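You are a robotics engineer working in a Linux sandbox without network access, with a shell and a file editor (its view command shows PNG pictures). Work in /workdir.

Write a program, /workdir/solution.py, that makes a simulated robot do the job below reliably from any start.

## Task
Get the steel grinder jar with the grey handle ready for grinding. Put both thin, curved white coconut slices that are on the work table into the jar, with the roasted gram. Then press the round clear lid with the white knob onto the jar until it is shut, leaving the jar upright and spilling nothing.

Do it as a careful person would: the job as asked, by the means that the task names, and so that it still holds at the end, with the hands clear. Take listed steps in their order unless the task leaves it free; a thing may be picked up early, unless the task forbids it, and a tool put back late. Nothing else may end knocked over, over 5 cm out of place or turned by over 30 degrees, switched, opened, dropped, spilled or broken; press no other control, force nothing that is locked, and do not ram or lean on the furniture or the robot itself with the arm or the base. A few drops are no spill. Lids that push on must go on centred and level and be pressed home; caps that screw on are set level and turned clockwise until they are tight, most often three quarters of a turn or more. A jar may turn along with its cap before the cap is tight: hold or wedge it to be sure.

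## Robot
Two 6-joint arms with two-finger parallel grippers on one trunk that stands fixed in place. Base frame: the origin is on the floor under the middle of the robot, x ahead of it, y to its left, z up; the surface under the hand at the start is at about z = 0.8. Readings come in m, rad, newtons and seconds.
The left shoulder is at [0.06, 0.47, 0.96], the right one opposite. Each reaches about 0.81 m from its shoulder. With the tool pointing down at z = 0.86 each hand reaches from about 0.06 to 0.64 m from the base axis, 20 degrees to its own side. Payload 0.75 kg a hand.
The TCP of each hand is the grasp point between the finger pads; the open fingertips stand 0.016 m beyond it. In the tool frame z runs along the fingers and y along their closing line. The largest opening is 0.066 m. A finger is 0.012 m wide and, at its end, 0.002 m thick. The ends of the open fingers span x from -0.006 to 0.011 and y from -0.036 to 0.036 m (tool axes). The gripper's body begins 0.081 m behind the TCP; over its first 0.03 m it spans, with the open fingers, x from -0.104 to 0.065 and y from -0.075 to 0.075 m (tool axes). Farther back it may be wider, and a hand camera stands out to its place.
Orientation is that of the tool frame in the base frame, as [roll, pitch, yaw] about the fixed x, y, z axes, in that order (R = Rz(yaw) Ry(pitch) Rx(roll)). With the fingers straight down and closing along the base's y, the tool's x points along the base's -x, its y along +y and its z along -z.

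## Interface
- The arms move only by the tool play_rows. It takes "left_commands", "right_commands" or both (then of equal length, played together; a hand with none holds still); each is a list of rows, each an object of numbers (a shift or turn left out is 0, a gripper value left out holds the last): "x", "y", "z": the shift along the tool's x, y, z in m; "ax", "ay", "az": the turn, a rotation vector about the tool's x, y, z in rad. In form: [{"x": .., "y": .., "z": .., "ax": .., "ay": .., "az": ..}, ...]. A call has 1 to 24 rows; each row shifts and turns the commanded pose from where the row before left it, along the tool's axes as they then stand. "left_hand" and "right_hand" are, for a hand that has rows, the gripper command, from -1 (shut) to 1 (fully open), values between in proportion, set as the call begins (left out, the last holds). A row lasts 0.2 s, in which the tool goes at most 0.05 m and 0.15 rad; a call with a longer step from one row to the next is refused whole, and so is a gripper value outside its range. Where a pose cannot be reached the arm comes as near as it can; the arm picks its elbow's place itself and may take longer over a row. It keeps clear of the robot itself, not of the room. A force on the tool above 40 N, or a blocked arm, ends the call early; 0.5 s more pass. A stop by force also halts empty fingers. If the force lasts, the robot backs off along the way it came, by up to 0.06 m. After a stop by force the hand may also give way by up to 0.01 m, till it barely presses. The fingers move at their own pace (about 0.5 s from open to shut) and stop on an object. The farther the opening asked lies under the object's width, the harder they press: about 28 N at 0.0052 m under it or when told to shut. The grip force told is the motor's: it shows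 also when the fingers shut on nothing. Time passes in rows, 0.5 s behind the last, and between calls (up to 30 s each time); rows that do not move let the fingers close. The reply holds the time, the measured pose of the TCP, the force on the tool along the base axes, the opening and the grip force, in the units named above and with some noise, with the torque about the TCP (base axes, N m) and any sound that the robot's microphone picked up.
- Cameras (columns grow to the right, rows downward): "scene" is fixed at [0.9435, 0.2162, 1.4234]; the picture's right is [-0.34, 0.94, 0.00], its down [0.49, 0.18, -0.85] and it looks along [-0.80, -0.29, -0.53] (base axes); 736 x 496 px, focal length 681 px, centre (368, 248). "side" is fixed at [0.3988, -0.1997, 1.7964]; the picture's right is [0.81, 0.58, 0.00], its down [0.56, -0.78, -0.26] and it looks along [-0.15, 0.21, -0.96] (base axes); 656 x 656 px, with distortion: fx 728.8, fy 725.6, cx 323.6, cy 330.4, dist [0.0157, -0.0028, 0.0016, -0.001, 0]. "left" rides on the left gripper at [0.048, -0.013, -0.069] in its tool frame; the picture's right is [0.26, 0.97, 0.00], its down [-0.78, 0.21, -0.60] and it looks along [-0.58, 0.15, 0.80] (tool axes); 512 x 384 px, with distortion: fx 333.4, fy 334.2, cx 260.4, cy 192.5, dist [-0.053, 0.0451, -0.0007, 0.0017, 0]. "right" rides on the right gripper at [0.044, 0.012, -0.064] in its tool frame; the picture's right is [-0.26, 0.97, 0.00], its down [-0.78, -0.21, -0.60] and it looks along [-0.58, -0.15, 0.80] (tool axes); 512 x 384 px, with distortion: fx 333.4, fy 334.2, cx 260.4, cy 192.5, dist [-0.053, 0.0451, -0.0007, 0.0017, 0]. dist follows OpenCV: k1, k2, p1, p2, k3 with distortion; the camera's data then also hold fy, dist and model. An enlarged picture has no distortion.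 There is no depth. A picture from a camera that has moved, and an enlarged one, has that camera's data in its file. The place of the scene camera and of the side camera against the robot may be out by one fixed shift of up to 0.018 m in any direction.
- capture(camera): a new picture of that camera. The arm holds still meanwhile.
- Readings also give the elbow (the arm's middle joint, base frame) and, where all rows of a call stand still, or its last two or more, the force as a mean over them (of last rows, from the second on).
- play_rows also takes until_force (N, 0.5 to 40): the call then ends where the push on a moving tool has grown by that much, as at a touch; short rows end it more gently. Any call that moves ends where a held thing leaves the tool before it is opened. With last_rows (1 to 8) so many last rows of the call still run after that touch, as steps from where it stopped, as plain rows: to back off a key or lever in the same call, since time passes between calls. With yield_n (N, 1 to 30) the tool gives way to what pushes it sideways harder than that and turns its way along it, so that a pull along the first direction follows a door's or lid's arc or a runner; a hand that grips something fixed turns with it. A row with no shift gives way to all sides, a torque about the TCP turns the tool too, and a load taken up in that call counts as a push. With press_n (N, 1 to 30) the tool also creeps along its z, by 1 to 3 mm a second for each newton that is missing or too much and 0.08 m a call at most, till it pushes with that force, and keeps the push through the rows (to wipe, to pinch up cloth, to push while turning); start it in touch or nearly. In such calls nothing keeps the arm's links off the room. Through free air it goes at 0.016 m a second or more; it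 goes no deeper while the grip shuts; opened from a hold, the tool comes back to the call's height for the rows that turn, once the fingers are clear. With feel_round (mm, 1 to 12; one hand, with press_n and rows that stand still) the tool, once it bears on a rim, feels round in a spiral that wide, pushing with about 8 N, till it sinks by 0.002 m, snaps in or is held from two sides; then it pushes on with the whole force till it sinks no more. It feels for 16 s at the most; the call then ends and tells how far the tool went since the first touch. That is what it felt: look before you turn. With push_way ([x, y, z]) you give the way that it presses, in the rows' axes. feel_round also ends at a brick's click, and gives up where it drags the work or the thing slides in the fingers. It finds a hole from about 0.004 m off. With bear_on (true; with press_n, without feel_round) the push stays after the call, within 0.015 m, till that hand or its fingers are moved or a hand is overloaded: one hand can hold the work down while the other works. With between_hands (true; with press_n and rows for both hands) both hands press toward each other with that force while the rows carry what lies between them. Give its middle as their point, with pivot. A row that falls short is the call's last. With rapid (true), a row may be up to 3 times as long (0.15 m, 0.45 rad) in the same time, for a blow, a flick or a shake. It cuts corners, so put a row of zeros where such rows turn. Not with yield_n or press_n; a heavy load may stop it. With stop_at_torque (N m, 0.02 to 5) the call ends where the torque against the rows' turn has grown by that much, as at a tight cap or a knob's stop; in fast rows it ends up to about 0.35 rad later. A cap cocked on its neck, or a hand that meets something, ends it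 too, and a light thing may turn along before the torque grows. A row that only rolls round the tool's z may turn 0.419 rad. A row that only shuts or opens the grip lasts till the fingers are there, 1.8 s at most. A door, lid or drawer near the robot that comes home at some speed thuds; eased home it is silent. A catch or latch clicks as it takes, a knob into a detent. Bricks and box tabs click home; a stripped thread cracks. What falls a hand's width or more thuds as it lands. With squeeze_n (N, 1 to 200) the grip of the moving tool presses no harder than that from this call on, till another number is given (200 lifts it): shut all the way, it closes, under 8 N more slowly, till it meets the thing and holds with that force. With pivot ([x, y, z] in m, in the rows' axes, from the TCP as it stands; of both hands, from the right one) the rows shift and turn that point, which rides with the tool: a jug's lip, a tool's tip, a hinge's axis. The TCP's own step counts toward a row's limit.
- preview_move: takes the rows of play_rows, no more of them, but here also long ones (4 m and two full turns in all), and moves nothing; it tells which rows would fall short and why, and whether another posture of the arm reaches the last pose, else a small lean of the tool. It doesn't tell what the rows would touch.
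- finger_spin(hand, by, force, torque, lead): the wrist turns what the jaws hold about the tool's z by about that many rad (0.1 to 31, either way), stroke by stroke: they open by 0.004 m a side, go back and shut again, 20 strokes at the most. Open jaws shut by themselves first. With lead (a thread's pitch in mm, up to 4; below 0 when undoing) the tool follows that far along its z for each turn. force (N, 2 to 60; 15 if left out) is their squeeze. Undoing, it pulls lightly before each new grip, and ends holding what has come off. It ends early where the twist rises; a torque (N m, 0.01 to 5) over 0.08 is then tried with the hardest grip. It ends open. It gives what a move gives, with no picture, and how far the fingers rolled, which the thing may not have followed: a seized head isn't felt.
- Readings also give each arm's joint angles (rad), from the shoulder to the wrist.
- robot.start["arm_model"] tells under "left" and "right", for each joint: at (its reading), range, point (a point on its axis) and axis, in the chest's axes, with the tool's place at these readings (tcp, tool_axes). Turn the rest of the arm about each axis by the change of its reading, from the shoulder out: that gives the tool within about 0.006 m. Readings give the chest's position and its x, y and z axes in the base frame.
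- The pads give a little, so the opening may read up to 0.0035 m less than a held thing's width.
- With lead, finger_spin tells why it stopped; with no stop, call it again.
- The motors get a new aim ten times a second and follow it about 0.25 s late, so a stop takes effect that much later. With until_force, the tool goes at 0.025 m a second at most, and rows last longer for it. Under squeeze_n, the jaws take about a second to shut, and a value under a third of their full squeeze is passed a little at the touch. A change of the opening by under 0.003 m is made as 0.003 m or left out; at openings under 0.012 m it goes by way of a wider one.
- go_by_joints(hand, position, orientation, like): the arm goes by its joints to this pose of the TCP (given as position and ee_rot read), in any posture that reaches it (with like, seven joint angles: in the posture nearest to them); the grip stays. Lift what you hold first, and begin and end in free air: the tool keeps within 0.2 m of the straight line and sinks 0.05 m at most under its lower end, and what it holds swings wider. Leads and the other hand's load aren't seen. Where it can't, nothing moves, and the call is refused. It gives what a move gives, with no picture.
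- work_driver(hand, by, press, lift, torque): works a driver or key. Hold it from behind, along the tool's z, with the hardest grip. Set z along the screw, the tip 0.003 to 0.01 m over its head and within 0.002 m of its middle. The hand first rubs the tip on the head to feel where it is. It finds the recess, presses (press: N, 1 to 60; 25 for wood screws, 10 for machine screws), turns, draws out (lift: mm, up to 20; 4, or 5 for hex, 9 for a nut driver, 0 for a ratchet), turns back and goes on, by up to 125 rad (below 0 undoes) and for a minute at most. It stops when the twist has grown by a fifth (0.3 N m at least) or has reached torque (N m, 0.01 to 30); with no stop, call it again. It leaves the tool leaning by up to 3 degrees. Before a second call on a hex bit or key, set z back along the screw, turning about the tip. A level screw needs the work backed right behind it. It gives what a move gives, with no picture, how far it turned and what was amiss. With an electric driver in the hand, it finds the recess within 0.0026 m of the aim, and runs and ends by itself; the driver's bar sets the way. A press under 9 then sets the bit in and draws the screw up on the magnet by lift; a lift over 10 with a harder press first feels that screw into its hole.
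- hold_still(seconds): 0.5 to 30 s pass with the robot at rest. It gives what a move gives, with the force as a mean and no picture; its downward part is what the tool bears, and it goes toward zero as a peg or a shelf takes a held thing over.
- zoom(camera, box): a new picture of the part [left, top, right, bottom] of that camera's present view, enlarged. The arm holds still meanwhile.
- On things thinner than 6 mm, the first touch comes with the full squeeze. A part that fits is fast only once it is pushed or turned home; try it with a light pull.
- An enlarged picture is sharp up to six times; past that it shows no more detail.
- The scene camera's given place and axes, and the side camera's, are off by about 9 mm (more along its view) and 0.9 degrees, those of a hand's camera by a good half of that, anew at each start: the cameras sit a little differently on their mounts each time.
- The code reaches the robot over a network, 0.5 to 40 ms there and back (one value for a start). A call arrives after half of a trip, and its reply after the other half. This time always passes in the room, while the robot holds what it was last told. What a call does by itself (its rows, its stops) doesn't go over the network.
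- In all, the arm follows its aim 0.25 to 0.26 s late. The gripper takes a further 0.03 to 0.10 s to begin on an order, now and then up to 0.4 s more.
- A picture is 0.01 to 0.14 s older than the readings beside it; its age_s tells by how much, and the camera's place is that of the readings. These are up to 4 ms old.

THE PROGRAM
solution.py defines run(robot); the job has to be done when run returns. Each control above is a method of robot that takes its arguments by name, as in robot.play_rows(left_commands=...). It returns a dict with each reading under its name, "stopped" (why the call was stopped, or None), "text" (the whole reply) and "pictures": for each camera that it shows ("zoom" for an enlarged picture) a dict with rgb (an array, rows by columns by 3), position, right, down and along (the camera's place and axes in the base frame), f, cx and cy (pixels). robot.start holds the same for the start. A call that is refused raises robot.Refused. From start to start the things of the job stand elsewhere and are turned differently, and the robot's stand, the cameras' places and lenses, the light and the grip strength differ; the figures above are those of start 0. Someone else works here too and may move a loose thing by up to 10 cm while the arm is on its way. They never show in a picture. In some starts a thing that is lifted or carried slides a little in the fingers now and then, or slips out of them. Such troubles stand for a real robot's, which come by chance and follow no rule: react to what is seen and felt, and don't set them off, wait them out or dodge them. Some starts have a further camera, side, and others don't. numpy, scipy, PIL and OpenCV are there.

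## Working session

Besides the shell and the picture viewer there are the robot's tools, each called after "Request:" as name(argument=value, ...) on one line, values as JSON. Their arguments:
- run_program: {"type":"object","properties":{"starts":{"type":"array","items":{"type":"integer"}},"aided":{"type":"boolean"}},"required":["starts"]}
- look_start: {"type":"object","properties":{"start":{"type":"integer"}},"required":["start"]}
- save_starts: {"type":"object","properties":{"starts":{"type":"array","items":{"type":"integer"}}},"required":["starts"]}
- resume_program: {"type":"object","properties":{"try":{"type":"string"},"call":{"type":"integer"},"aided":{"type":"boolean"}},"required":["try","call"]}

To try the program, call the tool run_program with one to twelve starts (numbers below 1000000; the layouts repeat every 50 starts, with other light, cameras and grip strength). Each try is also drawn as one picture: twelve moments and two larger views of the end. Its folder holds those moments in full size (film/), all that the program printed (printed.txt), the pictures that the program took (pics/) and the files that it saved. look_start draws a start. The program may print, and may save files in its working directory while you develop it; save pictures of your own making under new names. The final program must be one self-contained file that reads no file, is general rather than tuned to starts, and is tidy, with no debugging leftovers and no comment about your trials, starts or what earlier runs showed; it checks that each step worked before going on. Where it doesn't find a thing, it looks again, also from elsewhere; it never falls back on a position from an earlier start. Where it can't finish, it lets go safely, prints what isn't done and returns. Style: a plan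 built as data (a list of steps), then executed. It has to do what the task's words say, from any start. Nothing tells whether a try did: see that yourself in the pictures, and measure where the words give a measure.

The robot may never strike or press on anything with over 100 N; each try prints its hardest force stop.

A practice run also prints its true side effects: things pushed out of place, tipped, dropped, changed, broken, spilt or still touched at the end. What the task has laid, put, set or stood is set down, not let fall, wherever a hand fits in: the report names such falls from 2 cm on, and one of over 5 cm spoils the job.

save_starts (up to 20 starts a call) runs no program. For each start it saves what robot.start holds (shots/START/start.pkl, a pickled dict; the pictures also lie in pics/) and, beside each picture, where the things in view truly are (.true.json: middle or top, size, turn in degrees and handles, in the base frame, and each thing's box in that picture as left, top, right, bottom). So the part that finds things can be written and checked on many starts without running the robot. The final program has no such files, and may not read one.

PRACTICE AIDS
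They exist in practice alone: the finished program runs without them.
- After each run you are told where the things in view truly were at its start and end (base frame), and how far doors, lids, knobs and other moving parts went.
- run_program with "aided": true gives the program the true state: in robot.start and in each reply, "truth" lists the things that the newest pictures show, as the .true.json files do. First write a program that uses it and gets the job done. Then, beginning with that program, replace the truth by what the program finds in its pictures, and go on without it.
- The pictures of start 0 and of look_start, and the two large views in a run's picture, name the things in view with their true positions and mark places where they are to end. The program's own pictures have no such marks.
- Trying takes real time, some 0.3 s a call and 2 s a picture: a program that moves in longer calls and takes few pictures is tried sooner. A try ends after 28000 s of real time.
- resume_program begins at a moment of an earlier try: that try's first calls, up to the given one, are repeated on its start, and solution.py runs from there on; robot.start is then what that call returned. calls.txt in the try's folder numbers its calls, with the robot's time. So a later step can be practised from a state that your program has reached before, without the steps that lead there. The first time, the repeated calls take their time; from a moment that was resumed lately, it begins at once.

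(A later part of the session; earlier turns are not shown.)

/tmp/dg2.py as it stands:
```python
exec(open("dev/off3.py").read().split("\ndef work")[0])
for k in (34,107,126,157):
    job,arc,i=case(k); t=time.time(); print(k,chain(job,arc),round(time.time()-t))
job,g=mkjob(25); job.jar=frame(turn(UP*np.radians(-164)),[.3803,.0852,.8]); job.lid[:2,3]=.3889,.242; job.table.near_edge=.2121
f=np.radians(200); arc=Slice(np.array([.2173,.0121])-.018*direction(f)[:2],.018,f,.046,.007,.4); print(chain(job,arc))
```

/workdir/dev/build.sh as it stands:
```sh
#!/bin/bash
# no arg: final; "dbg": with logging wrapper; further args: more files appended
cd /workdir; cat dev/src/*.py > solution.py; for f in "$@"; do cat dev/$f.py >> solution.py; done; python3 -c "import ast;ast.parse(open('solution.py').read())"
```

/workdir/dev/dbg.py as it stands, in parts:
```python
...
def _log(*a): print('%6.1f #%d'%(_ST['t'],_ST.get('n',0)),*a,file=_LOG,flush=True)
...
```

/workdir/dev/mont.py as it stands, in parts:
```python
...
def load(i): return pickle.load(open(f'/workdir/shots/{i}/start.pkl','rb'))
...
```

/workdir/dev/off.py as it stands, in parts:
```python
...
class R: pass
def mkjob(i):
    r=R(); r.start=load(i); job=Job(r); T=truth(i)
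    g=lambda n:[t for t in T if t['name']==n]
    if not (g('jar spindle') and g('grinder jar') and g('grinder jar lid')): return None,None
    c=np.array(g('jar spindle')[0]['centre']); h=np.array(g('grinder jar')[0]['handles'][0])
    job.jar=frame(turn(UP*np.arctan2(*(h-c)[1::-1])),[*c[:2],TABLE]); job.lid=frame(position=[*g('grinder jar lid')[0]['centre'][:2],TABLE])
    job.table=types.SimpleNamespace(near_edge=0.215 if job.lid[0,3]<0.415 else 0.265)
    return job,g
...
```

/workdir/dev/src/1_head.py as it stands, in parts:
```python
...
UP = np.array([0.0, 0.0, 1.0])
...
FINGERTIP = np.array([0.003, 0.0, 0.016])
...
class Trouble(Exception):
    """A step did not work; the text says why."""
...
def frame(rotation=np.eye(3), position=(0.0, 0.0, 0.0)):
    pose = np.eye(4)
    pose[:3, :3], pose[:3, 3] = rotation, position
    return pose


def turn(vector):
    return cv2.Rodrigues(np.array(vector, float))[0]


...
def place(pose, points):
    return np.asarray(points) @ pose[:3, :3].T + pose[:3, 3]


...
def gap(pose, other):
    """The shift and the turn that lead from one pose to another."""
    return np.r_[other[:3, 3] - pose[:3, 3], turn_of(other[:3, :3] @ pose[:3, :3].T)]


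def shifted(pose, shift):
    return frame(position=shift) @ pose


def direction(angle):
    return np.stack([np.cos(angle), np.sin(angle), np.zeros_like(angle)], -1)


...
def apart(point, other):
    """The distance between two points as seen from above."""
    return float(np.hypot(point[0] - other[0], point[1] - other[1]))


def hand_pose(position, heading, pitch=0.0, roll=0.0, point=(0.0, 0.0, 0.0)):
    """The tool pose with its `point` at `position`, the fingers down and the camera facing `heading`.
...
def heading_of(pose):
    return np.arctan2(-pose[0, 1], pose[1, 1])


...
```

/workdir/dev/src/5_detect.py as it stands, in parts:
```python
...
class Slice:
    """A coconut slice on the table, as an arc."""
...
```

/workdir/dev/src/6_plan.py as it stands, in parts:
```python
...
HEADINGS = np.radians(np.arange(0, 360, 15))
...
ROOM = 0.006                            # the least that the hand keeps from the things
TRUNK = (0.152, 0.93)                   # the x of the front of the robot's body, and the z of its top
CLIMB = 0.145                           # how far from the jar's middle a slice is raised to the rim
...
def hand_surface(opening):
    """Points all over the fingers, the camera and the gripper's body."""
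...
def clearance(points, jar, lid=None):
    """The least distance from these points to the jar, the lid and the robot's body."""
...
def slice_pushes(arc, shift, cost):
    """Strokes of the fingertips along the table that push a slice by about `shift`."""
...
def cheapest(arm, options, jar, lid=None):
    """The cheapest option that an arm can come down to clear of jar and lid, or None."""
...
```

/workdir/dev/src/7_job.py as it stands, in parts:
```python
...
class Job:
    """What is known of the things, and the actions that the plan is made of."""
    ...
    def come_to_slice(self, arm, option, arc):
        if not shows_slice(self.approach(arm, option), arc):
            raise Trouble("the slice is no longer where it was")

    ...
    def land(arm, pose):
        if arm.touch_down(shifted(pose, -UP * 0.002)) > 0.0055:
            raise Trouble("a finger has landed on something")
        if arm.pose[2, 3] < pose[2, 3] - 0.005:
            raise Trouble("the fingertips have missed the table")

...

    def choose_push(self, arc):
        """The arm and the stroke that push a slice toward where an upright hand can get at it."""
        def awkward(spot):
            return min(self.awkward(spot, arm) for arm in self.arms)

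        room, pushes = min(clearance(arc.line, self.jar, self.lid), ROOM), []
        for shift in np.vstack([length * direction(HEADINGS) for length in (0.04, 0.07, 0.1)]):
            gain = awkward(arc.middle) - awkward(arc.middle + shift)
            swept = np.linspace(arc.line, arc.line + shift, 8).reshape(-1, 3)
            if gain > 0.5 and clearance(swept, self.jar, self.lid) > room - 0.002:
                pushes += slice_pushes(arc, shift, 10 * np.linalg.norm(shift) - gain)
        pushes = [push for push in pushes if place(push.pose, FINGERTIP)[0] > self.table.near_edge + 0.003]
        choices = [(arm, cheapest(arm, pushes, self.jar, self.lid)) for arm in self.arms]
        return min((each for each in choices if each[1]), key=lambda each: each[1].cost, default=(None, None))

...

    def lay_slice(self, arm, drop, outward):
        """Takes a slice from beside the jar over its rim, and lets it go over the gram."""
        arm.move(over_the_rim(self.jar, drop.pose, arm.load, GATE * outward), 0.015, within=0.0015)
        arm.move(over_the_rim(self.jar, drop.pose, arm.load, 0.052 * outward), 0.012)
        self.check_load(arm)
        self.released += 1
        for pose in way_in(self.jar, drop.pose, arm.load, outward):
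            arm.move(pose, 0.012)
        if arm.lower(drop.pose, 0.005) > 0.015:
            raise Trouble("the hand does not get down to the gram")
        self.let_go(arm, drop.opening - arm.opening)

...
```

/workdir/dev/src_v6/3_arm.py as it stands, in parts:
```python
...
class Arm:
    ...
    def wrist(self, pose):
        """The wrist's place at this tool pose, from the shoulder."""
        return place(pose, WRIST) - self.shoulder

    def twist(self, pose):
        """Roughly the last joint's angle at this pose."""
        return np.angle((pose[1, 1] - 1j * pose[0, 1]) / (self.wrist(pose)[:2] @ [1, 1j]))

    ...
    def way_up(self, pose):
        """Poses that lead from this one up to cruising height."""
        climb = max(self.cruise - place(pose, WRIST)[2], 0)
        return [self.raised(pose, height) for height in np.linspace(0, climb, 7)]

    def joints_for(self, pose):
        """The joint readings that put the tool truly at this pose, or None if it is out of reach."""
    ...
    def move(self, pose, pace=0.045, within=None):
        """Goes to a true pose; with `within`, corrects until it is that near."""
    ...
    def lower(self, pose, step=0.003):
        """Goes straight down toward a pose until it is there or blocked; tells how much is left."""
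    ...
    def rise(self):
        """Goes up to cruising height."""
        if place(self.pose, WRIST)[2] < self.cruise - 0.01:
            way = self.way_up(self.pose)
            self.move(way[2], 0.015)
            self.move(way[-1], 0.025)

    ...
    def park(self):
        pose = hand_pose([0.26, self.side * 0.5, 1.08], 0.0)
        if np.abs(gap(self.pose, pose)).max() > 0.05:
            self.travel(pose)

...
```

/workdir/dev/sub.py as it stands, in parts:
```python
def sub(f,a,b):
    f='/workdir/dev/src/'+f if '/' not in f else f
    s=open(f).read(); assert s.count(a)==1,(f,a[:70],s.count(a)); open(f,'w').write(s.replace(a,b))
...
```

View /workdir/start0/pics/000_side.png

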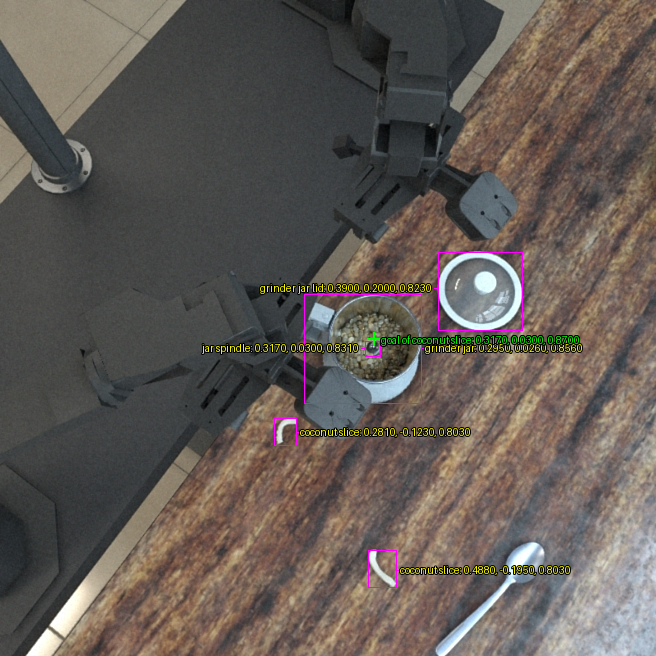

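```bash
cd /workdir; python3 - <<'E'
import sys; sys.path.insert(0,'dev')
from sub import *
f='dev/src/7_job.py'
s=open(f).read()
a=s.index('    def choose_push('); b=s.index('    def lay_slice(')
s=s[:a]+'''    def landing(self, push):
        """Where the fingertips feel for the table: at the start of a stroke, unless that is beyond the edge."""
        return push.pose if place(push.pose, FINGERTIP)[0] > self.table.near_edge + 0.008 else push.way[-1]

    def choose_push(self, arc):
        """The arm and the stroke that push a slice toward where an upright hand can get at it."""
        def awkward(spot):
            return min(self.awkward(spot, arm) for arm in self.arms)

        room, pushes = min(clearance(arc.line, self.jar, self.lid), ROOM), []
        for shift in np.vstack([length * direction(HEADINGS) for length in (0.04, 0.07, 0.1)]):
            gain = awkward(arc.middle) - awkward(arc.middle + shift)
            swept = np.linspace(arc.line, arc.line + shift, 8).reshape(-1, 3)
            if gain > 0.5 and clearance(swept, self.jar, self.lid) > room - 0.002:
                for push in slice_pushes(arc, shift, 10 * np.linalg.norm(shift) - gain):
                    spot = place(self.landing(push), FINGERTIP)
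                    if spot[0] > self.table.near_edge + 0.008 and min(apart(spot, each) for each in arc.line) > 0.015:
                        pushes.append(push)
        choices = [(arm, cheapest(arm, pushes, self.jar, self.lid)) for arm in self.arms]
        return min((each for each in choices if each[1]), key=lambda each: each[1].cost, default=(None, None))

    def push_slice(self, arm, push, arc):
        """Makes a stroke with the fingertips just over the table."""
        self.come_to_slice(arm, push, arc)
        landing = self.landing(push)
        arm.move(shifted(landing, UP * 0.02), 0.02)
        self.land(arm, landing)
        skim = UP * ((arm.pose - landing)[2, 3] + 0.0012)
        for pose in (landing, push.pose):
            arm.move(shifted(pose, UP * 0.015), 0.02)
        arm.lower(shifted(push.pose, skim))
        for pose in (push.pose, *push.way):
            arm.move(shifted(pose, skim), 0.008)
            if apart(arm.pose[:3, 3], pose[:3, 3]) > 0.008:
                raise Trouble("the fingertips have caught on something")
        arm.rise()

'''+s[b:]
open(f,'w').write(s)
E
OMP_NUM_THREADS=1 python3 /tmp/dg2.py
```

```text
34 NONE [0.506 0.042 0.8  ] 1
107 PUSH r p40 r0 [-64. -64.] > PUSH r p20 r0 [ 64. -64.] > Tr p0>p10 r0 h13 in23 az-90 d150 low c6 6
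126 PUSH r p40 r0 [-15.  26.] > NONE [0.518 0.079 0.8  ] 5
157 PUSH r p-20 r0 [ 64. -64.] > Gr p0>p30 r10 h25 in26 az-105 d51 low c8 3
NONE [0.217 0.012 0.8  ]
```

```bash
cd /workdir; cat > /tmp/dg3.py <<'E'
exec(open("dev/off3.py").read().split("\ndef work")[0])
import collections
job,g=mkjob(25); job.jar=frame(turn(UP*np.radians(-164)),[.3803,.0852,.8]); job.lid[:2,3]=.3889,.242; job.table.near_edge=.2121
f=np.radians(200); arc=Slice(np.array([.2173,.0121])-.018*direction(f)[:2],.018,f,.046,.007,.4)
far=frame(position=[5,5,0]); R=[]
aw=lambda s:min(job.awkward(s,a) for a in job.arms)
for shift in np.vstack([length * direction(HEADINGS) for length in (0.07, 0.1)]):
    gain = aw(arc.middle) - aw(arc.middle + shift)
    swept = np.linspace(arc.line, arc.line + shift, 8).reshape(-1, 3)
    if gain>0.5 and clearance(swept,job.jar,job.lid)>0.004:
        for p in slice_pushes(arc,shift,0):
            S=hand_surface(p.opening)
            c=min(clearance(place(q,S),job.jar,job.lid) for q in (p.pose,*p.way))
            if c>0: R.append((round(c,4),(shift*1e3).round()[:2].tolist(),round(np.degrees(heading_of(p.pose))),round(np.degrees(p.pitch)),round(np.degrees(np.arcsin(p.pose[2,1]))),round(clearance(place(p.pose,S),far),4),round(clearance(np.vstack([place(q,S) for q in job.arms[1].way_up(p.pose)]),job.jar,job.lid),4),[(round(max(np.linalg.norm(a.wrist(q)+UP*.02) for q in (p.pose,p.way[-1])),3).item(),round(a.twist(p.pose),2).item(),a.joints_for(p.pose) is not None) for a in job.arms]))
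for r in sorted(R,reverse=True)[:15]: print(r)
E
OMP_NUM_THREADS=1 python3 /tmp/dg3.py; grep -v "^ *[0-9.]* #[0-9]*      [lr] " runs/044*/log.txt | head -62 | cut -c12- | paste - - - | column -t
```

```text
(np.float64(0.0052), [-0.0, -70.0], 0, 0, 35, np.float64(0.0052), np.float64(0.0052), [(0.648, 1.28, True), (0.43, -1.17, True)])
(np.float64(0.0052), [-0.0, -100.0], 0, 0, 35, np.float64(0.0052), np.float64(0.0052), [(0.677, 1.28, True), (0.43, -1.17, True)])
(np.float64(0.0045), [-0.0, -70.0], 60, 25, 25, np.float64(0.0045), np.float64(0.0045), [(0.65, 2.28, True), (0.445, -0.08, True)])
(np.float64(0.0045), [-0.0, -100.0], 60, 25, 25, np.float64(0.0045), np.float64(0.0045), [(0.678, 2.28, True), (0.445, -0.08, True)])
(np.float64(0.0031), [26.0, -97.0], 15, 0, 35, np.float64(0.0031), np.float64(0.0031), [(0.685, 1.5, True), (0.442, -0.87, True)])
(np.float64(0.0031), [18.0, -68.0], 15, 0, 35, np.float64(0.0031), np.float64(0.0031), [(0.655, 1.5, True), (0.442, -0.87, True)])
(np.float64(0.0029), [-0.0, -70.0], 0, 0, 20, np.float64(0.0052), np.float64(0.0029), [(0.602, 1.25, True), (0.479, -1.21, True)])
(np.float64(0.0029), [-0.0, -100.0], 0, 0, 20, np.float64(0.0052), np.float64(0.0029), [(0.631, 1.25, True), (0.479, -1.21, True)])
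(np.float64(0.0004), [87.0, -50.0], 120, 40, 0, np.float64(0.0004), np.float64(0.0004), [(0.688, -2.97, False), (0.445, 1.03, True)])
(np.float64(0.0004), [61.0, -35.0], 120, 40, 0, np.float64(0.0004), np.float64(0.0004), [(0.663, -2.97, False), (0.439, 1.03, True)])bash: column: command not found
```

```bash
cd /workdir; grep -v "^ *[0-9.]* #[0-9]*      [lr] " runs/044*/log.txt | head -61 | tail -60 | cut -d' ' -f6- | paste - - - 
```

```text
      truth coconut slice0.043 [ 0.275 -0.214  0.803] 8 119.0	      truth jar spindle [0.392 0.027 0.831] None None	      truth grinder jar lid [0.39  0.2   0.823] 0 -90.0
{'stopped': None, 'text': 'every row is in reach', 'every row is in reach': '', 'truth': [{'name': 'coconut slice', 'centre': [0.54, -0.151, 0.803], 'size': [0.052, 0.018, 0.01], 'yaw': -55.0, 'tilt': 34, 'foot_top_z': [0.793, 0.812]}, {'name': 'grinder jar', 'centre': [0.415, 0.029, 0.856], 'size': [0.177, 0.131, 0.112], 'yaw': -175.0, 'tilt': 0, 'foot_top_z': [0.8, 0.912], 'handles': [[0.495, 0.037, 0.855]]}, {'name': 'coconut slice', 'centre': [0.275, -0.214, 0.803], 'size': [0.043, 0.024, 0.005], 'yaw': 119.0, 'tilt': 8, 'foot_top_z': [0.797, 0.808]}, {'name': 'jar spindle', 'centre': [0.392, 0.027, 0.831], 'moves': 'turns', 'axis': [0.0, 0.0, 1.0], 'pivot': [0.392, 0.027, 0.8], 'now': -0.0, 'shut_open': [0.0, 360.0]}, {'name': 'lid latch', 'centre': [0.488, 0.035, 0.904], 'handles': [[0.503, 0.037, 0.903]], 'moves': 'slides', 'axis': [-1.0, -0.09, 0.0], 'now': 0.0, 'shut_open': [0.0, 0.009]}, {'name': 'dough ball', 'centre': [0.555, -0.41, 0.816], 'corners': [[0.568, -0.41, 0.813], [0.558, -0.397, 0.815], [0.541, -0.408, 0.816], [0.552, -0.424, 0.818]], 'top_z': 0.828}, {'name': 'tablespoon', 'centre': [0.621, -0.145, 0.809], 'size': [0.19, 0.04, 0.018], 'yaw':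 -101.0, 'tilt': 0, 'foot_top_z': [0.8, 0.818]}, {'name': 'steel bowl', 'centre': [0.565, 0.55, 0.828], 'size': [0.116, 0.116, 0.055], 'yaw': -90.0, 'tilt': 0, 'foot_top_z': [0.8, 0.855]}, {'name': 'small steel plate', 'centre': [0.575, -0.45, 0.809], 'size': [0.17, 0.166, 0.019], 'yaw': -90.0, 'tilt': 0, 'foot_top_z': [0.8, 0.819]}, {'name': 'dough ball', 'centre': [0.549, -0.486, 0.816], 'corners': [[0.561, -0.481, 0.818], [0.543, -0.474, 0.82], [0.537, -0.492, 0.814], [0.555, -0.499, 0.817]], 'top_z': 0.828}, {'name': 'kitchen scale tare button', 'centre': [0.517, 0.706, 0.819], 'handles': [[0.517, 0.706, 0.821]], 'moves': 'slides', 'axis': [0.0, 0.0, -1.0], 'now': -0.0, 'shut_open': [0.0, 0.002]}, {'name': 'grinder jar lid', 'centre': [0.39, 0.2, 0.823], 'size': [0.119, 0.119, 0.047], 'yaw': -90.0, 'tilt': 0, 'foot_top_z': [0.8, 0.847], 'handles': [[0.39, 0.2, 0.838]]}, {'name': 'dough ball', 'centre': [0.614, -0.451, 0.817], 'corners': [[0.628, -0.451, 0.817], [0.614, -0.438, 0.818], [0.6, -0.452, 0.816], [0.615, -0.465, 0.815]], 'top_z': 0.828}, {'name': 'measuring cup', 'centre': [0.7, -0.32, 0.817], 'size': [0.129, 0.058, 0.035], 'yaw': -98.0, 'tilt': 0, 'foot_top_z': [0.8, 0.835]}]}	0 -150 0 0 0 0 0 0 0* 0	0 -120 1* 2 1* 1 3* 3 3 3*
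0 -90 2 2 2 2 3 3 3 3	0 -60 2 2 3 3 3 3 3 3	0 -30 3 3 3 3 3 3 3 3
0 0 3 3 3 3 3 3 3 3	0 30 3 3 3 3 3 3 3 3	0 60 3 2 3 3 3 3 3 3
0 90 2 2 2 2 3 3 3 3	0 120 2 2 2 2 3 3 3 3	0 150 3 3 3 3 3 3 3 3
0 180 3 3 3 3 3 3 3 3	10 -150 0 0 0 0 0 0* 0* 0	10 -120 1* 2* 0* 0* 3* 3 3 3*
10 -90 2 2 2 2 3 3 3 3	10 -60 2 2 2 2 3 3 3 3	10 -30 3 3 3 3 3 3 3 3
10 0 3 3 3 3 3 3 3 3	10 30 3 3 3 3 3 3 3 3	10 60 2 2 2 2 3 3 3 3
10 90 2 2 2 2 3 3 3 3	10 120 3 3 3 3 3 3 3 3	10 150 3 3 3 3 3 3 3 3
10 180 3 3 3 3 3 3 3 3	-10 -150 0 1 0 0 0 0 0 0	-10 -120 2* 2 1* 1 3* 3 3 3*
-10 -90 2 2 2 2 3 3 3 3	-10 -60 3 3 3 3 3 3 3 3	-10 -30 3 3 3 3 3 3 3 3
-10 0 3 3 3 3 3 3 3 3	-10 30 3 3 3 3 3 3 3 3	-10 60 3 3 3 3 3 3 3 3
-10 90 2 2 2 2 3 3 3 3	-10 120 2 2 2 2 3 3 3 3	-10 150 3 3 3 3 3 3 3 3
-10 180 0 0 0 0 0 0 0 0	-30 -150 1 4* 1 1 0 1* 1* 0*	-30 -120 4* 4* 4* 1* 3* 2* 3* 3*
-30 -90 2 2 2* 2 3 3 3 3	-30 -60 3 3 3 3 3 3 3 3	-30 -30 3 3 3 3 3 3 3 3
-30 0 3 3 3 3 3 3 3 3	-30 30 3 3 3 3 3 3 3 3	-30 60 3 3 3 1* 3 3 3 3
-30 90 2 2 2 2* 3 3 3 3	-30 120 4 4 4 4 3 3 3 3	-30 150 2 2 2 2 3 3 3 3
-30 180 0 1 0 0 0 0 0 0	30 -150 0 0* 0 0 0 0* 1* 0	30 -120 1* 3* 0* 0* 1* 3* 3 3*
30 -90 2 2 2 2* 3 3 3 3	30 -60 2 4 2 4 3 3 3 3	30 -30 2 2 2 2 3 3 3 3
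30 0 3 3 3 3 3 3 3 3	30 30 2 2* 2 2 3 3* 5* 3*	30 60 2* 4* 2* 2* 5* 3* 3* 5*
```

```bash
cd /workdir; cat > dev/e23.py <<'E'

def _preview(arm,pose):
    step=gap(np.eye(4),np.linalg.inv(arm.command)@pose)
    return arm.robot.preview_move(**{arm.name+'_commands':[dict(zip(("x","y","z","ax","ay","az"),step.tolist()))]})['text']
def _exp(robot):
    job=Job(robot); arm=job.arms[1]; job.arms[0].park()
    for heading,pitch,roll in ((90,0,0),(60,0,0),(150,0,0),(170,-20,0),(0,0,0),(0,30,0),(20,10,0),(90,0,30),(90,0,-30)):
        arm.move(hand_pose([0.3,-0.1,1.05],np.radians(heading)))
        out=[]
        for z in (0.8,0.81,0.82,0.83,0.84,0.86):
            lo,hi=0.10,0.28
            for _ in range(6):
                x=(lo+hi)/2
                P=hand_pose([x,-0.03,z],np.radians(heading),np.radians(pitch),np.radians(roll),point=FINGERTIP)
                if 'every row' in _preview(arm,P): hi=x
                else: lo=x
            S=place(hand_pose([hi,-0.03,z],np.radians(heading),np.radians(pitch),np.radians(roll),point=FINGERTIP),hand_surface(0.066))
            out.append((z,round(hi,3),[round(S[S[:,2]<t,0].min(),3).item() if (S[:,2]<t).any() else None for t in (0.9,0.92)]))
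        _log('RES',heading,pitch,roll,out)
_run=_exp
_KEEP=False
E
dev/build.sh dbg e23; python3 - <<'E'
import json,numpy as np
from PIL import Image
a=Image.open('/workdir/start0/pics/000_scene.png'); print(a.size)
print(json.load(open('/workdir/start0/pics/000_scene.json')))
E
```

```text
(736, 496)
{'position': [0.9435, 0.2162, 1.4234], 'right': [-0.3441, 0.9389, 0.0], 'down': [0.4943, 0.1811, -0.8502], 'along': [-0.7983, -0.2925, -0.5264], 'f': 681.4, 'cx': 368.0, 'cy': 248.0, 'age_s': 0.015}
```

Request:
run_program(starts=[25], aided=true)

```text
start 25: the program ran to its end; ended at 34 s after 335 calls; force stops 0; side effects: none; picture: runs/048_start25/film.png
truly, at the start (base frame, m): coconut slice middle [0.523, -0.091, 0.803], turned -23.0 degrees; grinder jar middle [0.362, 0.084, 0.856], turned 16.0 degrees; coconut slice middle [0.228, 0.011, 0.803], turned 110.0 degrees; lid latch middle [0.292, 0.064, 0.904], slid to 0.0 (shut 0.0, open 0.009); grinder jar lid middle [0.39, 0.25, 0.823], turned -90.0 degrees; jar spindle middle [0.384, 0.091, 0.831], turned to -0.0 degrees (shut 0.0, open 360.0); tablespoon middle [0.621, -0.095, 0.809], turned -101.0 degrees
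truly, at the end (base frame, m): coconut slice middle [0.523, -0.091, 0.803], turned -23.0 degrees; grinder jar middle [0.362, 0.084, 0.856], turned 16.0 degrees; coconut slice middle [0.228, 0.011, 0.803], turned 110.0 degrees; lid latch middle [0.292, 0.064, 0.904], slid to 0.0 (shut 0.0, open 0.009); jar spindle middle [0.384, 0.091, 0.831], turned to -0.0 degrees (shut 0.0, open 360.0); grinder jar lid middle [0.39, 0.25, 0.823], turned -90.0 degrees; tablespoon middle [0.621, -0.095, 0.809], turned -101.0 degrees; steel bowl middle [0.565, 0.6, 0.828], turned -90.0 degrees; dough ball middle [0.555, -0.36, 0.816]; kitchen scale tare button middle [0.517, 0.755, 0.819], slid to -0.0 (shut 0.0, open 0.002)
truly, parts that move: lid latch slides from 0 (shut) to 9 (open) mm: 0 at the start, 0 to 0 on the way, 0 at the end; jar spindle turns from 0 (shut) to 360 (open) degrees: -0 at the start, -0 to -0 on the way, -0 at the end; kitchen scale tare button slides from 0 (shut) to 2 (open) mm: -0 at the start, -0 to -0 on the way, -0 at the end
```

View /workdir/start0/pics/000_scene.png

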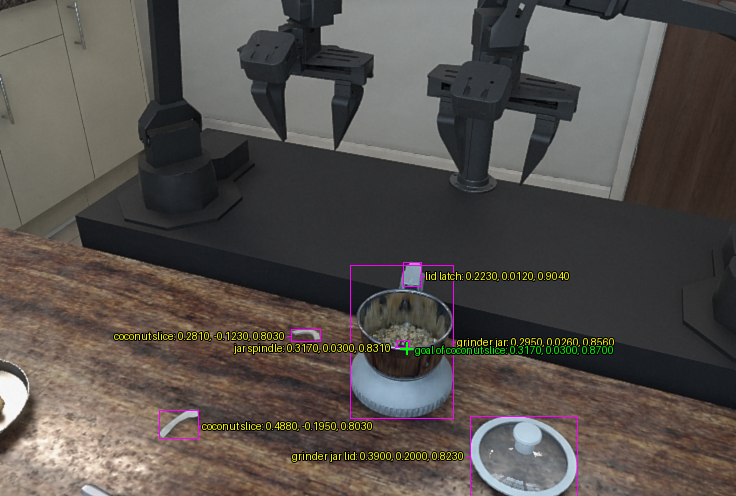

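```bash
cd /workdir; grep RES runs/048_start25/log.txt | cut -c16-; python3 - <<'E'
import json,numpy as np
def ray(n,u,v):
    j=json.load(open(f'start0/pics/000_{n}.json')); d=np.array(j['along'])+np.array(j['right'])*(u-j['cx'])/j['f']+np.array(j['down'])*(v-j['cy'])/j.get('fy',j['f'])
    return np.array(j['position']),d
for z in (0.84,0.85,0.86,0.87,0.88,0.89):
    o=[]
    for n,u,v in (('scene',75,218),('scene',350,282),('side',502,14),('side',0,640),('side',150,462)):
        p,d=ray(n,u,v); o.append((p+d*(z-p[2])/d[2])[:2].round(3))
    print(z,o)
E
```

```text
90 0 0 [(0.8, 0.224, [0.147, 0.147]), (0.81, 0.218, [0.151, 0.141]), (0.82, 0.215, [0.149, 0.138]), (0.83, 0.103, [0.037, 0.036]), (0.84, 0.103, [0.041, 0.036]), (0.86, 0.103, [0.052, 0.041])]
60 0 0 [(0.8, 0.221, [0.144, 0.139]), (0.81, 0.215, [0.149, 0.134]), (0.82, 0.213, [0.147, 0.135]), (0.83, 0.103, [0.038, 0.036]), (0.84, 0.103, [0.043, 0.037]), (0.86, 0.103, [0.053, 0.043])]
 150 0 0 [(0.8, 0.213, [0.151, 0.095]), (0.81, 0.207, [0.147, 0.089]), (0.82, 0.201, [0.142, 0.139]), (0.83, 0.103, [0.044, 0.043]), (0.84, 0.103, [0.049, 0.044]), (0.86, 0.103, [0.061, 0.049])]
 170 -20 0 [(0.8, 0.213, [0.053, 0.053]), (0.81, 0.204, [0.049, 0.044]), (0.82, 0.196, [0.041, 0.036]), (0.83, 0.114, [-0.036, -0.041]), (0.84, 0.103, [0.039, -0.052]), (0.86, 0.103, [0.054, 0.039])]
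 0 0 0 [(0.8, 0.187, [0.122, 0.122]), (0.81, 0.184, [0.119, 0.119]), (0.82, 0.184, [0.119, 0.119]), (0.83, 0.103, [0.087, 0.038]), (0.84, 0.103, [0.089, 0.038]), (0.86, 0.103, [0.092, 0.089])]
 0 30 0 [(0.8, 0.207, [0.098, 0.098]), (0.81, 0.196, [0.086, 0.086]), (0.82, 0.187, [0.078, 0.078]), (0.83, 0.179, [0.069, 0.069]), (0.84, 0.103, [-0.006, -0.006]), (0.86, 0.103, [0.009, -0.006])]
 20 10 0 [(0.8, 0.207, [0.118, 0.118]), (0.81, 0.201, [0.115, 0.113]), (0.82, 0.196, [0.11, 0.107]), (0.83, 0.106, [0.022, 0.02]), (0.84, 0.103, [0.057, 0.017]), (0.86, 0.103, [0.069, 0.057])]
 90 0 30 [(0.8, 0.207, [0.177, 0.177]), (0.81, 0.193, [0.163, 0.163]), (0.82, 0.148, [0.118, 0.118]), (0.83, 0.148, [0.118, 0.118]), (0.84, 0.148, [0.118, 0.118]), (0.86, 0.103, [0.073, 0.073])]
 90 0 -30 [(0.8, 0.26, [0.125, 0.125]), (0.81, 0.252, [0.116, 0.116]), (0.82, 0.238, [0.11, 0.102]), (0.83, 0.221, [0.093, 0.085]), (0.84, 0.21, [0.089, 0.082]), (0.86, 0.103, [0.004, -0.018])]
0.84 [array([ 0.142, -0.624]), array([ 0.159, -0.1  ]), array([0.173, 0.588]), array([ 0.155, -0.536]), array([ 0.167, -0.262])]
0.85 [array([ 0.155, -0.61 ]), array([ 0.173, -0.095]), array([0.175, 0.58 ]), array([ 0.157, -0.532]), array([ 0.169, -0.262])]
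0.86 [array([ 0.169, -0.595]), array([ 0.186, -0.089]), array([0.178, 0.571]), array([ 0.16 , -0.529]), array([ 0.172, -0.261])]
0.87 [array([ 0.183, -0.581]), array([ 0.2  , -0.084]), array([0.18 , 0.563]), array([ 0.162, -0.525]), array([ 0.174, -0.26 ])]
0.88 [array([ 0.197, -0.566]), array([ 0.213, -0.078]), array([0.182, 0.555]), array([ 0.165, -0.522]), array([ 0.176, -0.26 ])]
0.89 [array([ 0.21 , -0.552]), array([ 0.227, -0.073]), array([0.185, 0.547]), array([ 0.167, -0.518]), array([ 0.179, -0.259])]
```

```bash
cd /workdir; python3 - <<'E'
import sys; sys.path.insert(0,'dev')
from sub import *
sub('dev/src/6_plan.py','''TRUNK = (0.152, 0.93)                   # the x of the front of the robot's body, and the z of its top''','''TRUNK = (0.185, 0.835)                  # the x of the front of the robot's base plate, and the z of its top''')
E
OMP_NUM_THREADS=1 python3 /tmp/dg2.py;  OMP_NUM_THREADS=1 python3 dev/off.py
```

```text
34 NONE [0.506 0.042 0.8  ] 1
107 PUSH r p40 r0 [-64. -64.] > PUSH r p20 r0 [ 64. -64.] > Tr p0>p10 r0 h13 in23 az-90 d150 low c6 5
126 PUSH r p40 r0 [-15.  26.] > NONE [0.518 0.079 0.8  ] 5
157 Gl p0>p0 r10 h13 in29 az-105 d92 HIGH c2 2
Tl p10>p0 r0 h13 in32 az29 d323 HIGH c4
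0 jar [0.32 0.03] h-168 e0.215 | Gr p0>p0 r10 h13 in17 az-59 d139 low c2 | Tr p0>p0 r0 h12 in23 az-75 d82 low c4 2s
1 jar [0.36 0.09] h9 e0.215 | PUSH r p10 r0 [  8. -29.] > Gr p0>p30 r10 h25 in29 az-90 d45 low c7 | Tr p0>p-30 r0 h26 in35 az-105 d51 low c10 4s
2 jar [0.36 0.  ] h-2 e0.215 | Gr p0>p0 r10 h13 in17 az-59 d29 low c2 | PUSH r p0 r20 [ 78. -45.] > Tr p0>p0 r0 h12 in23 az-90 d29 low c5 4s
3 jar [0.32 0.04] h2 e0.265 | Gr p0>p0 r10 h13 in29 az-59 d43 low c2 | Tr p0>p10 r0 h13 in23 az-59 d71 low c5 2s
4 jar [0.27 0.01] h-2 e0.215 | PUSH r p-20 r0 [-64. -64.] > Gr p0>p0 r0 h12 in20 az-59 d69 low c1 | Tr p0>p0 r0 h12 in26 az-59 d92 low c3 4s
5 jar [0.36 0.1 ] h0 e0.265 | Gr p0>p30 r10 h25 in29 az-90 d119 low c8 | Tr p0>p30 r0 h26 in23 az-90 d134 low c10 2s
6 jar [0.36 0.05] h0 e0.265 | Gr p0>p0 r20 h15 in20 az-75 d51 low c3 | Tr p0>p20 r0 h21 in20 az-75 d113 low c7 2s
7 missing
8 jar [ 0.33 -0.01] h4 e0.265 | Gr p0>p0 r0 h12 in35 az-59 d34 low c1 | Tr p0>p0 r0 h12 in23 az-59 d111 low c3 2s
9 jar [0.38 0.09] h-3 e0.265 | Gr p0>p30 r-10 h25 in20 az-90 d116 low c8 | Tr p0>p30 r0 h22 in29 az-90 d144 low c9 2s
10 jar [0.31 0.05] h0 e0.215 | Gr p0>p0 r-10 h13 in26 az-59 d147 low c3 | Tr p10>p10 r0 h15 in20 az-59 d23 low c5 2s
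11 jar [0.28 0.04] h2 e0.215 | Gr p0>p0 r10 h13 in35 az-59 d112 low c1 | Tr p10>p10 r0 h15 in23 az-59 d11 low c4 2s
12 jar [0.44 0.07] h14 e0.215 | Gr p0>p30 r10 h25 in26 az-105 d112 low c8 | Tr p0>p30 r0 h26 in32 az-120 d66 low c11 2s
13 jar [0.32 0.03] h-3 e0.215 | Gr p0>p0 r-10 h13 in26 az-75 d96 low c2 | Tr p0>p10 r0 h13 in23 az-59 d58 low c5 2s
14 jar [ 0.43 -0.02] h-52 e0.215 | Gr p0>p10 r10 h14 in23 az-120 d111 low c3 | Tr p0>p10 r0 h13 in26 az-120 d96 low c5 2s
15 missing
16 jar [0.28 0.05] h-86 e0.215 | PUSH r p-20 r0 [-23. -87.] > Gr p0>p0 r10 h13 in17 az-30 d150 low c2 | Tr p0>p10 r0 h16 in23 az-30 d231 HIGH c5 4s
17 jar [0.29 0.05] h1 e0.215 | PUSH r p30 r0 [-42. -42.] > Gr p0>p0 r-10 h13 in26 az-59 d73 low c2 | Tr p0>p10 r0 h13 in23 az-59 d132 low c5 5s
18 jar [0.33 0.05] h-2 e0.215 | Gr p0>p0 r20 h15 in17 az-90 d131 low c3 | Tr p0>p10 r0 h13 in26 az-90 d49 low c5 2s
19 jar [0.36 0.1 ] h-177 e0.215 | Gr p0>p30 r-10 h26 in23 az-105 d119 low c9 | r HANDOVER [ 0.28 -0.02] > Tl p0>p10 r0 h16 in23 az-105 d49 low c6 3s
20 jar [0.39 0.03] h5 e0.215 | PUSH r p20 r0 [-26. -15.] > Gr p0>p0 r20 h15 in20 az-75 d102 low c3 | Tr p0>p20 r0 h18 in29 az-90 d158 low c6 4s
21 jar [0.41 0.11] h-1 e0.215 | Gr p0>p30 r-20 h26 in23 az-105 d53 low c13 | r HANDOVER [0.28 0.02] > Tl p0>p0 r0 h12 in26 az-135 d32 low c3 3s
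22 jar [0.34 0.06] h1 e0.215 | Gr p0>p0 r20 h14 in35 az-90 d139 low c3 | PUSH r p10 r0 [ 52. -30.] > Tr p0>p20 r0 h18 in29 az-75 d29 low c7 4s
23 jar [0.27 0.09] h-102 e0.215 | Gl p0>p0 r0 h12 in38 az0 d16 low c1 | Tl p0>p0 r0 h12 in23 az0 d91 low c4 2s
24 jar [ 0.3  -0.04] h91 e0.215 | Gr p0>p0 r0 h12 in29 az-30 d75 low c1 | PUSH r p20 r0 [ 30. -52.] > Tr p0>p0 r0 h12 in26 az-75 d37 low c3 4s
25 jar [0.38 0.09] h-163 e0.215 | PUSH r p20 r0 [-30. -52.] > Gr p0>p30 r-10 h25 in23 az-105 d173 low c9 | Tl p10>p0 r0 h13 in32 az29 d327 HIGH c4 4s
26 jar [0.31 0.1 ] h0 e0.215 | Gr p0>p10 r-20 h16 in20 az-75 d69 low c6 | Tr p0>p20 r0 h21 in23 az-90 d137 low c8 2s
27 jar [ 0.46 -0.01] h-88 e0.215 | Gr p0>p0 r20 h14 in38 az-150 d169 low c4 | Tr p0>p20 r0 h18 in29 az-150 d187 low c7 2s
28 jar [0.29 0.06] h-2 e0.215 | Gr p0>p0 r10 h13 in29 az-60 d17 low c2 | PUSH r p-30 r0 [ 52. -30.] > Tr p0>p10 r0 h13 in23 az-75 d24 low c5 4s
29 jar [0.31 0.1 ] h0 e0.215 | Gr p0>p20 r-10 h20 in8 az-75 d45 low c6 | Tr p0>p20 r0 h18 in26 az-75 d98 low c8 2s
```

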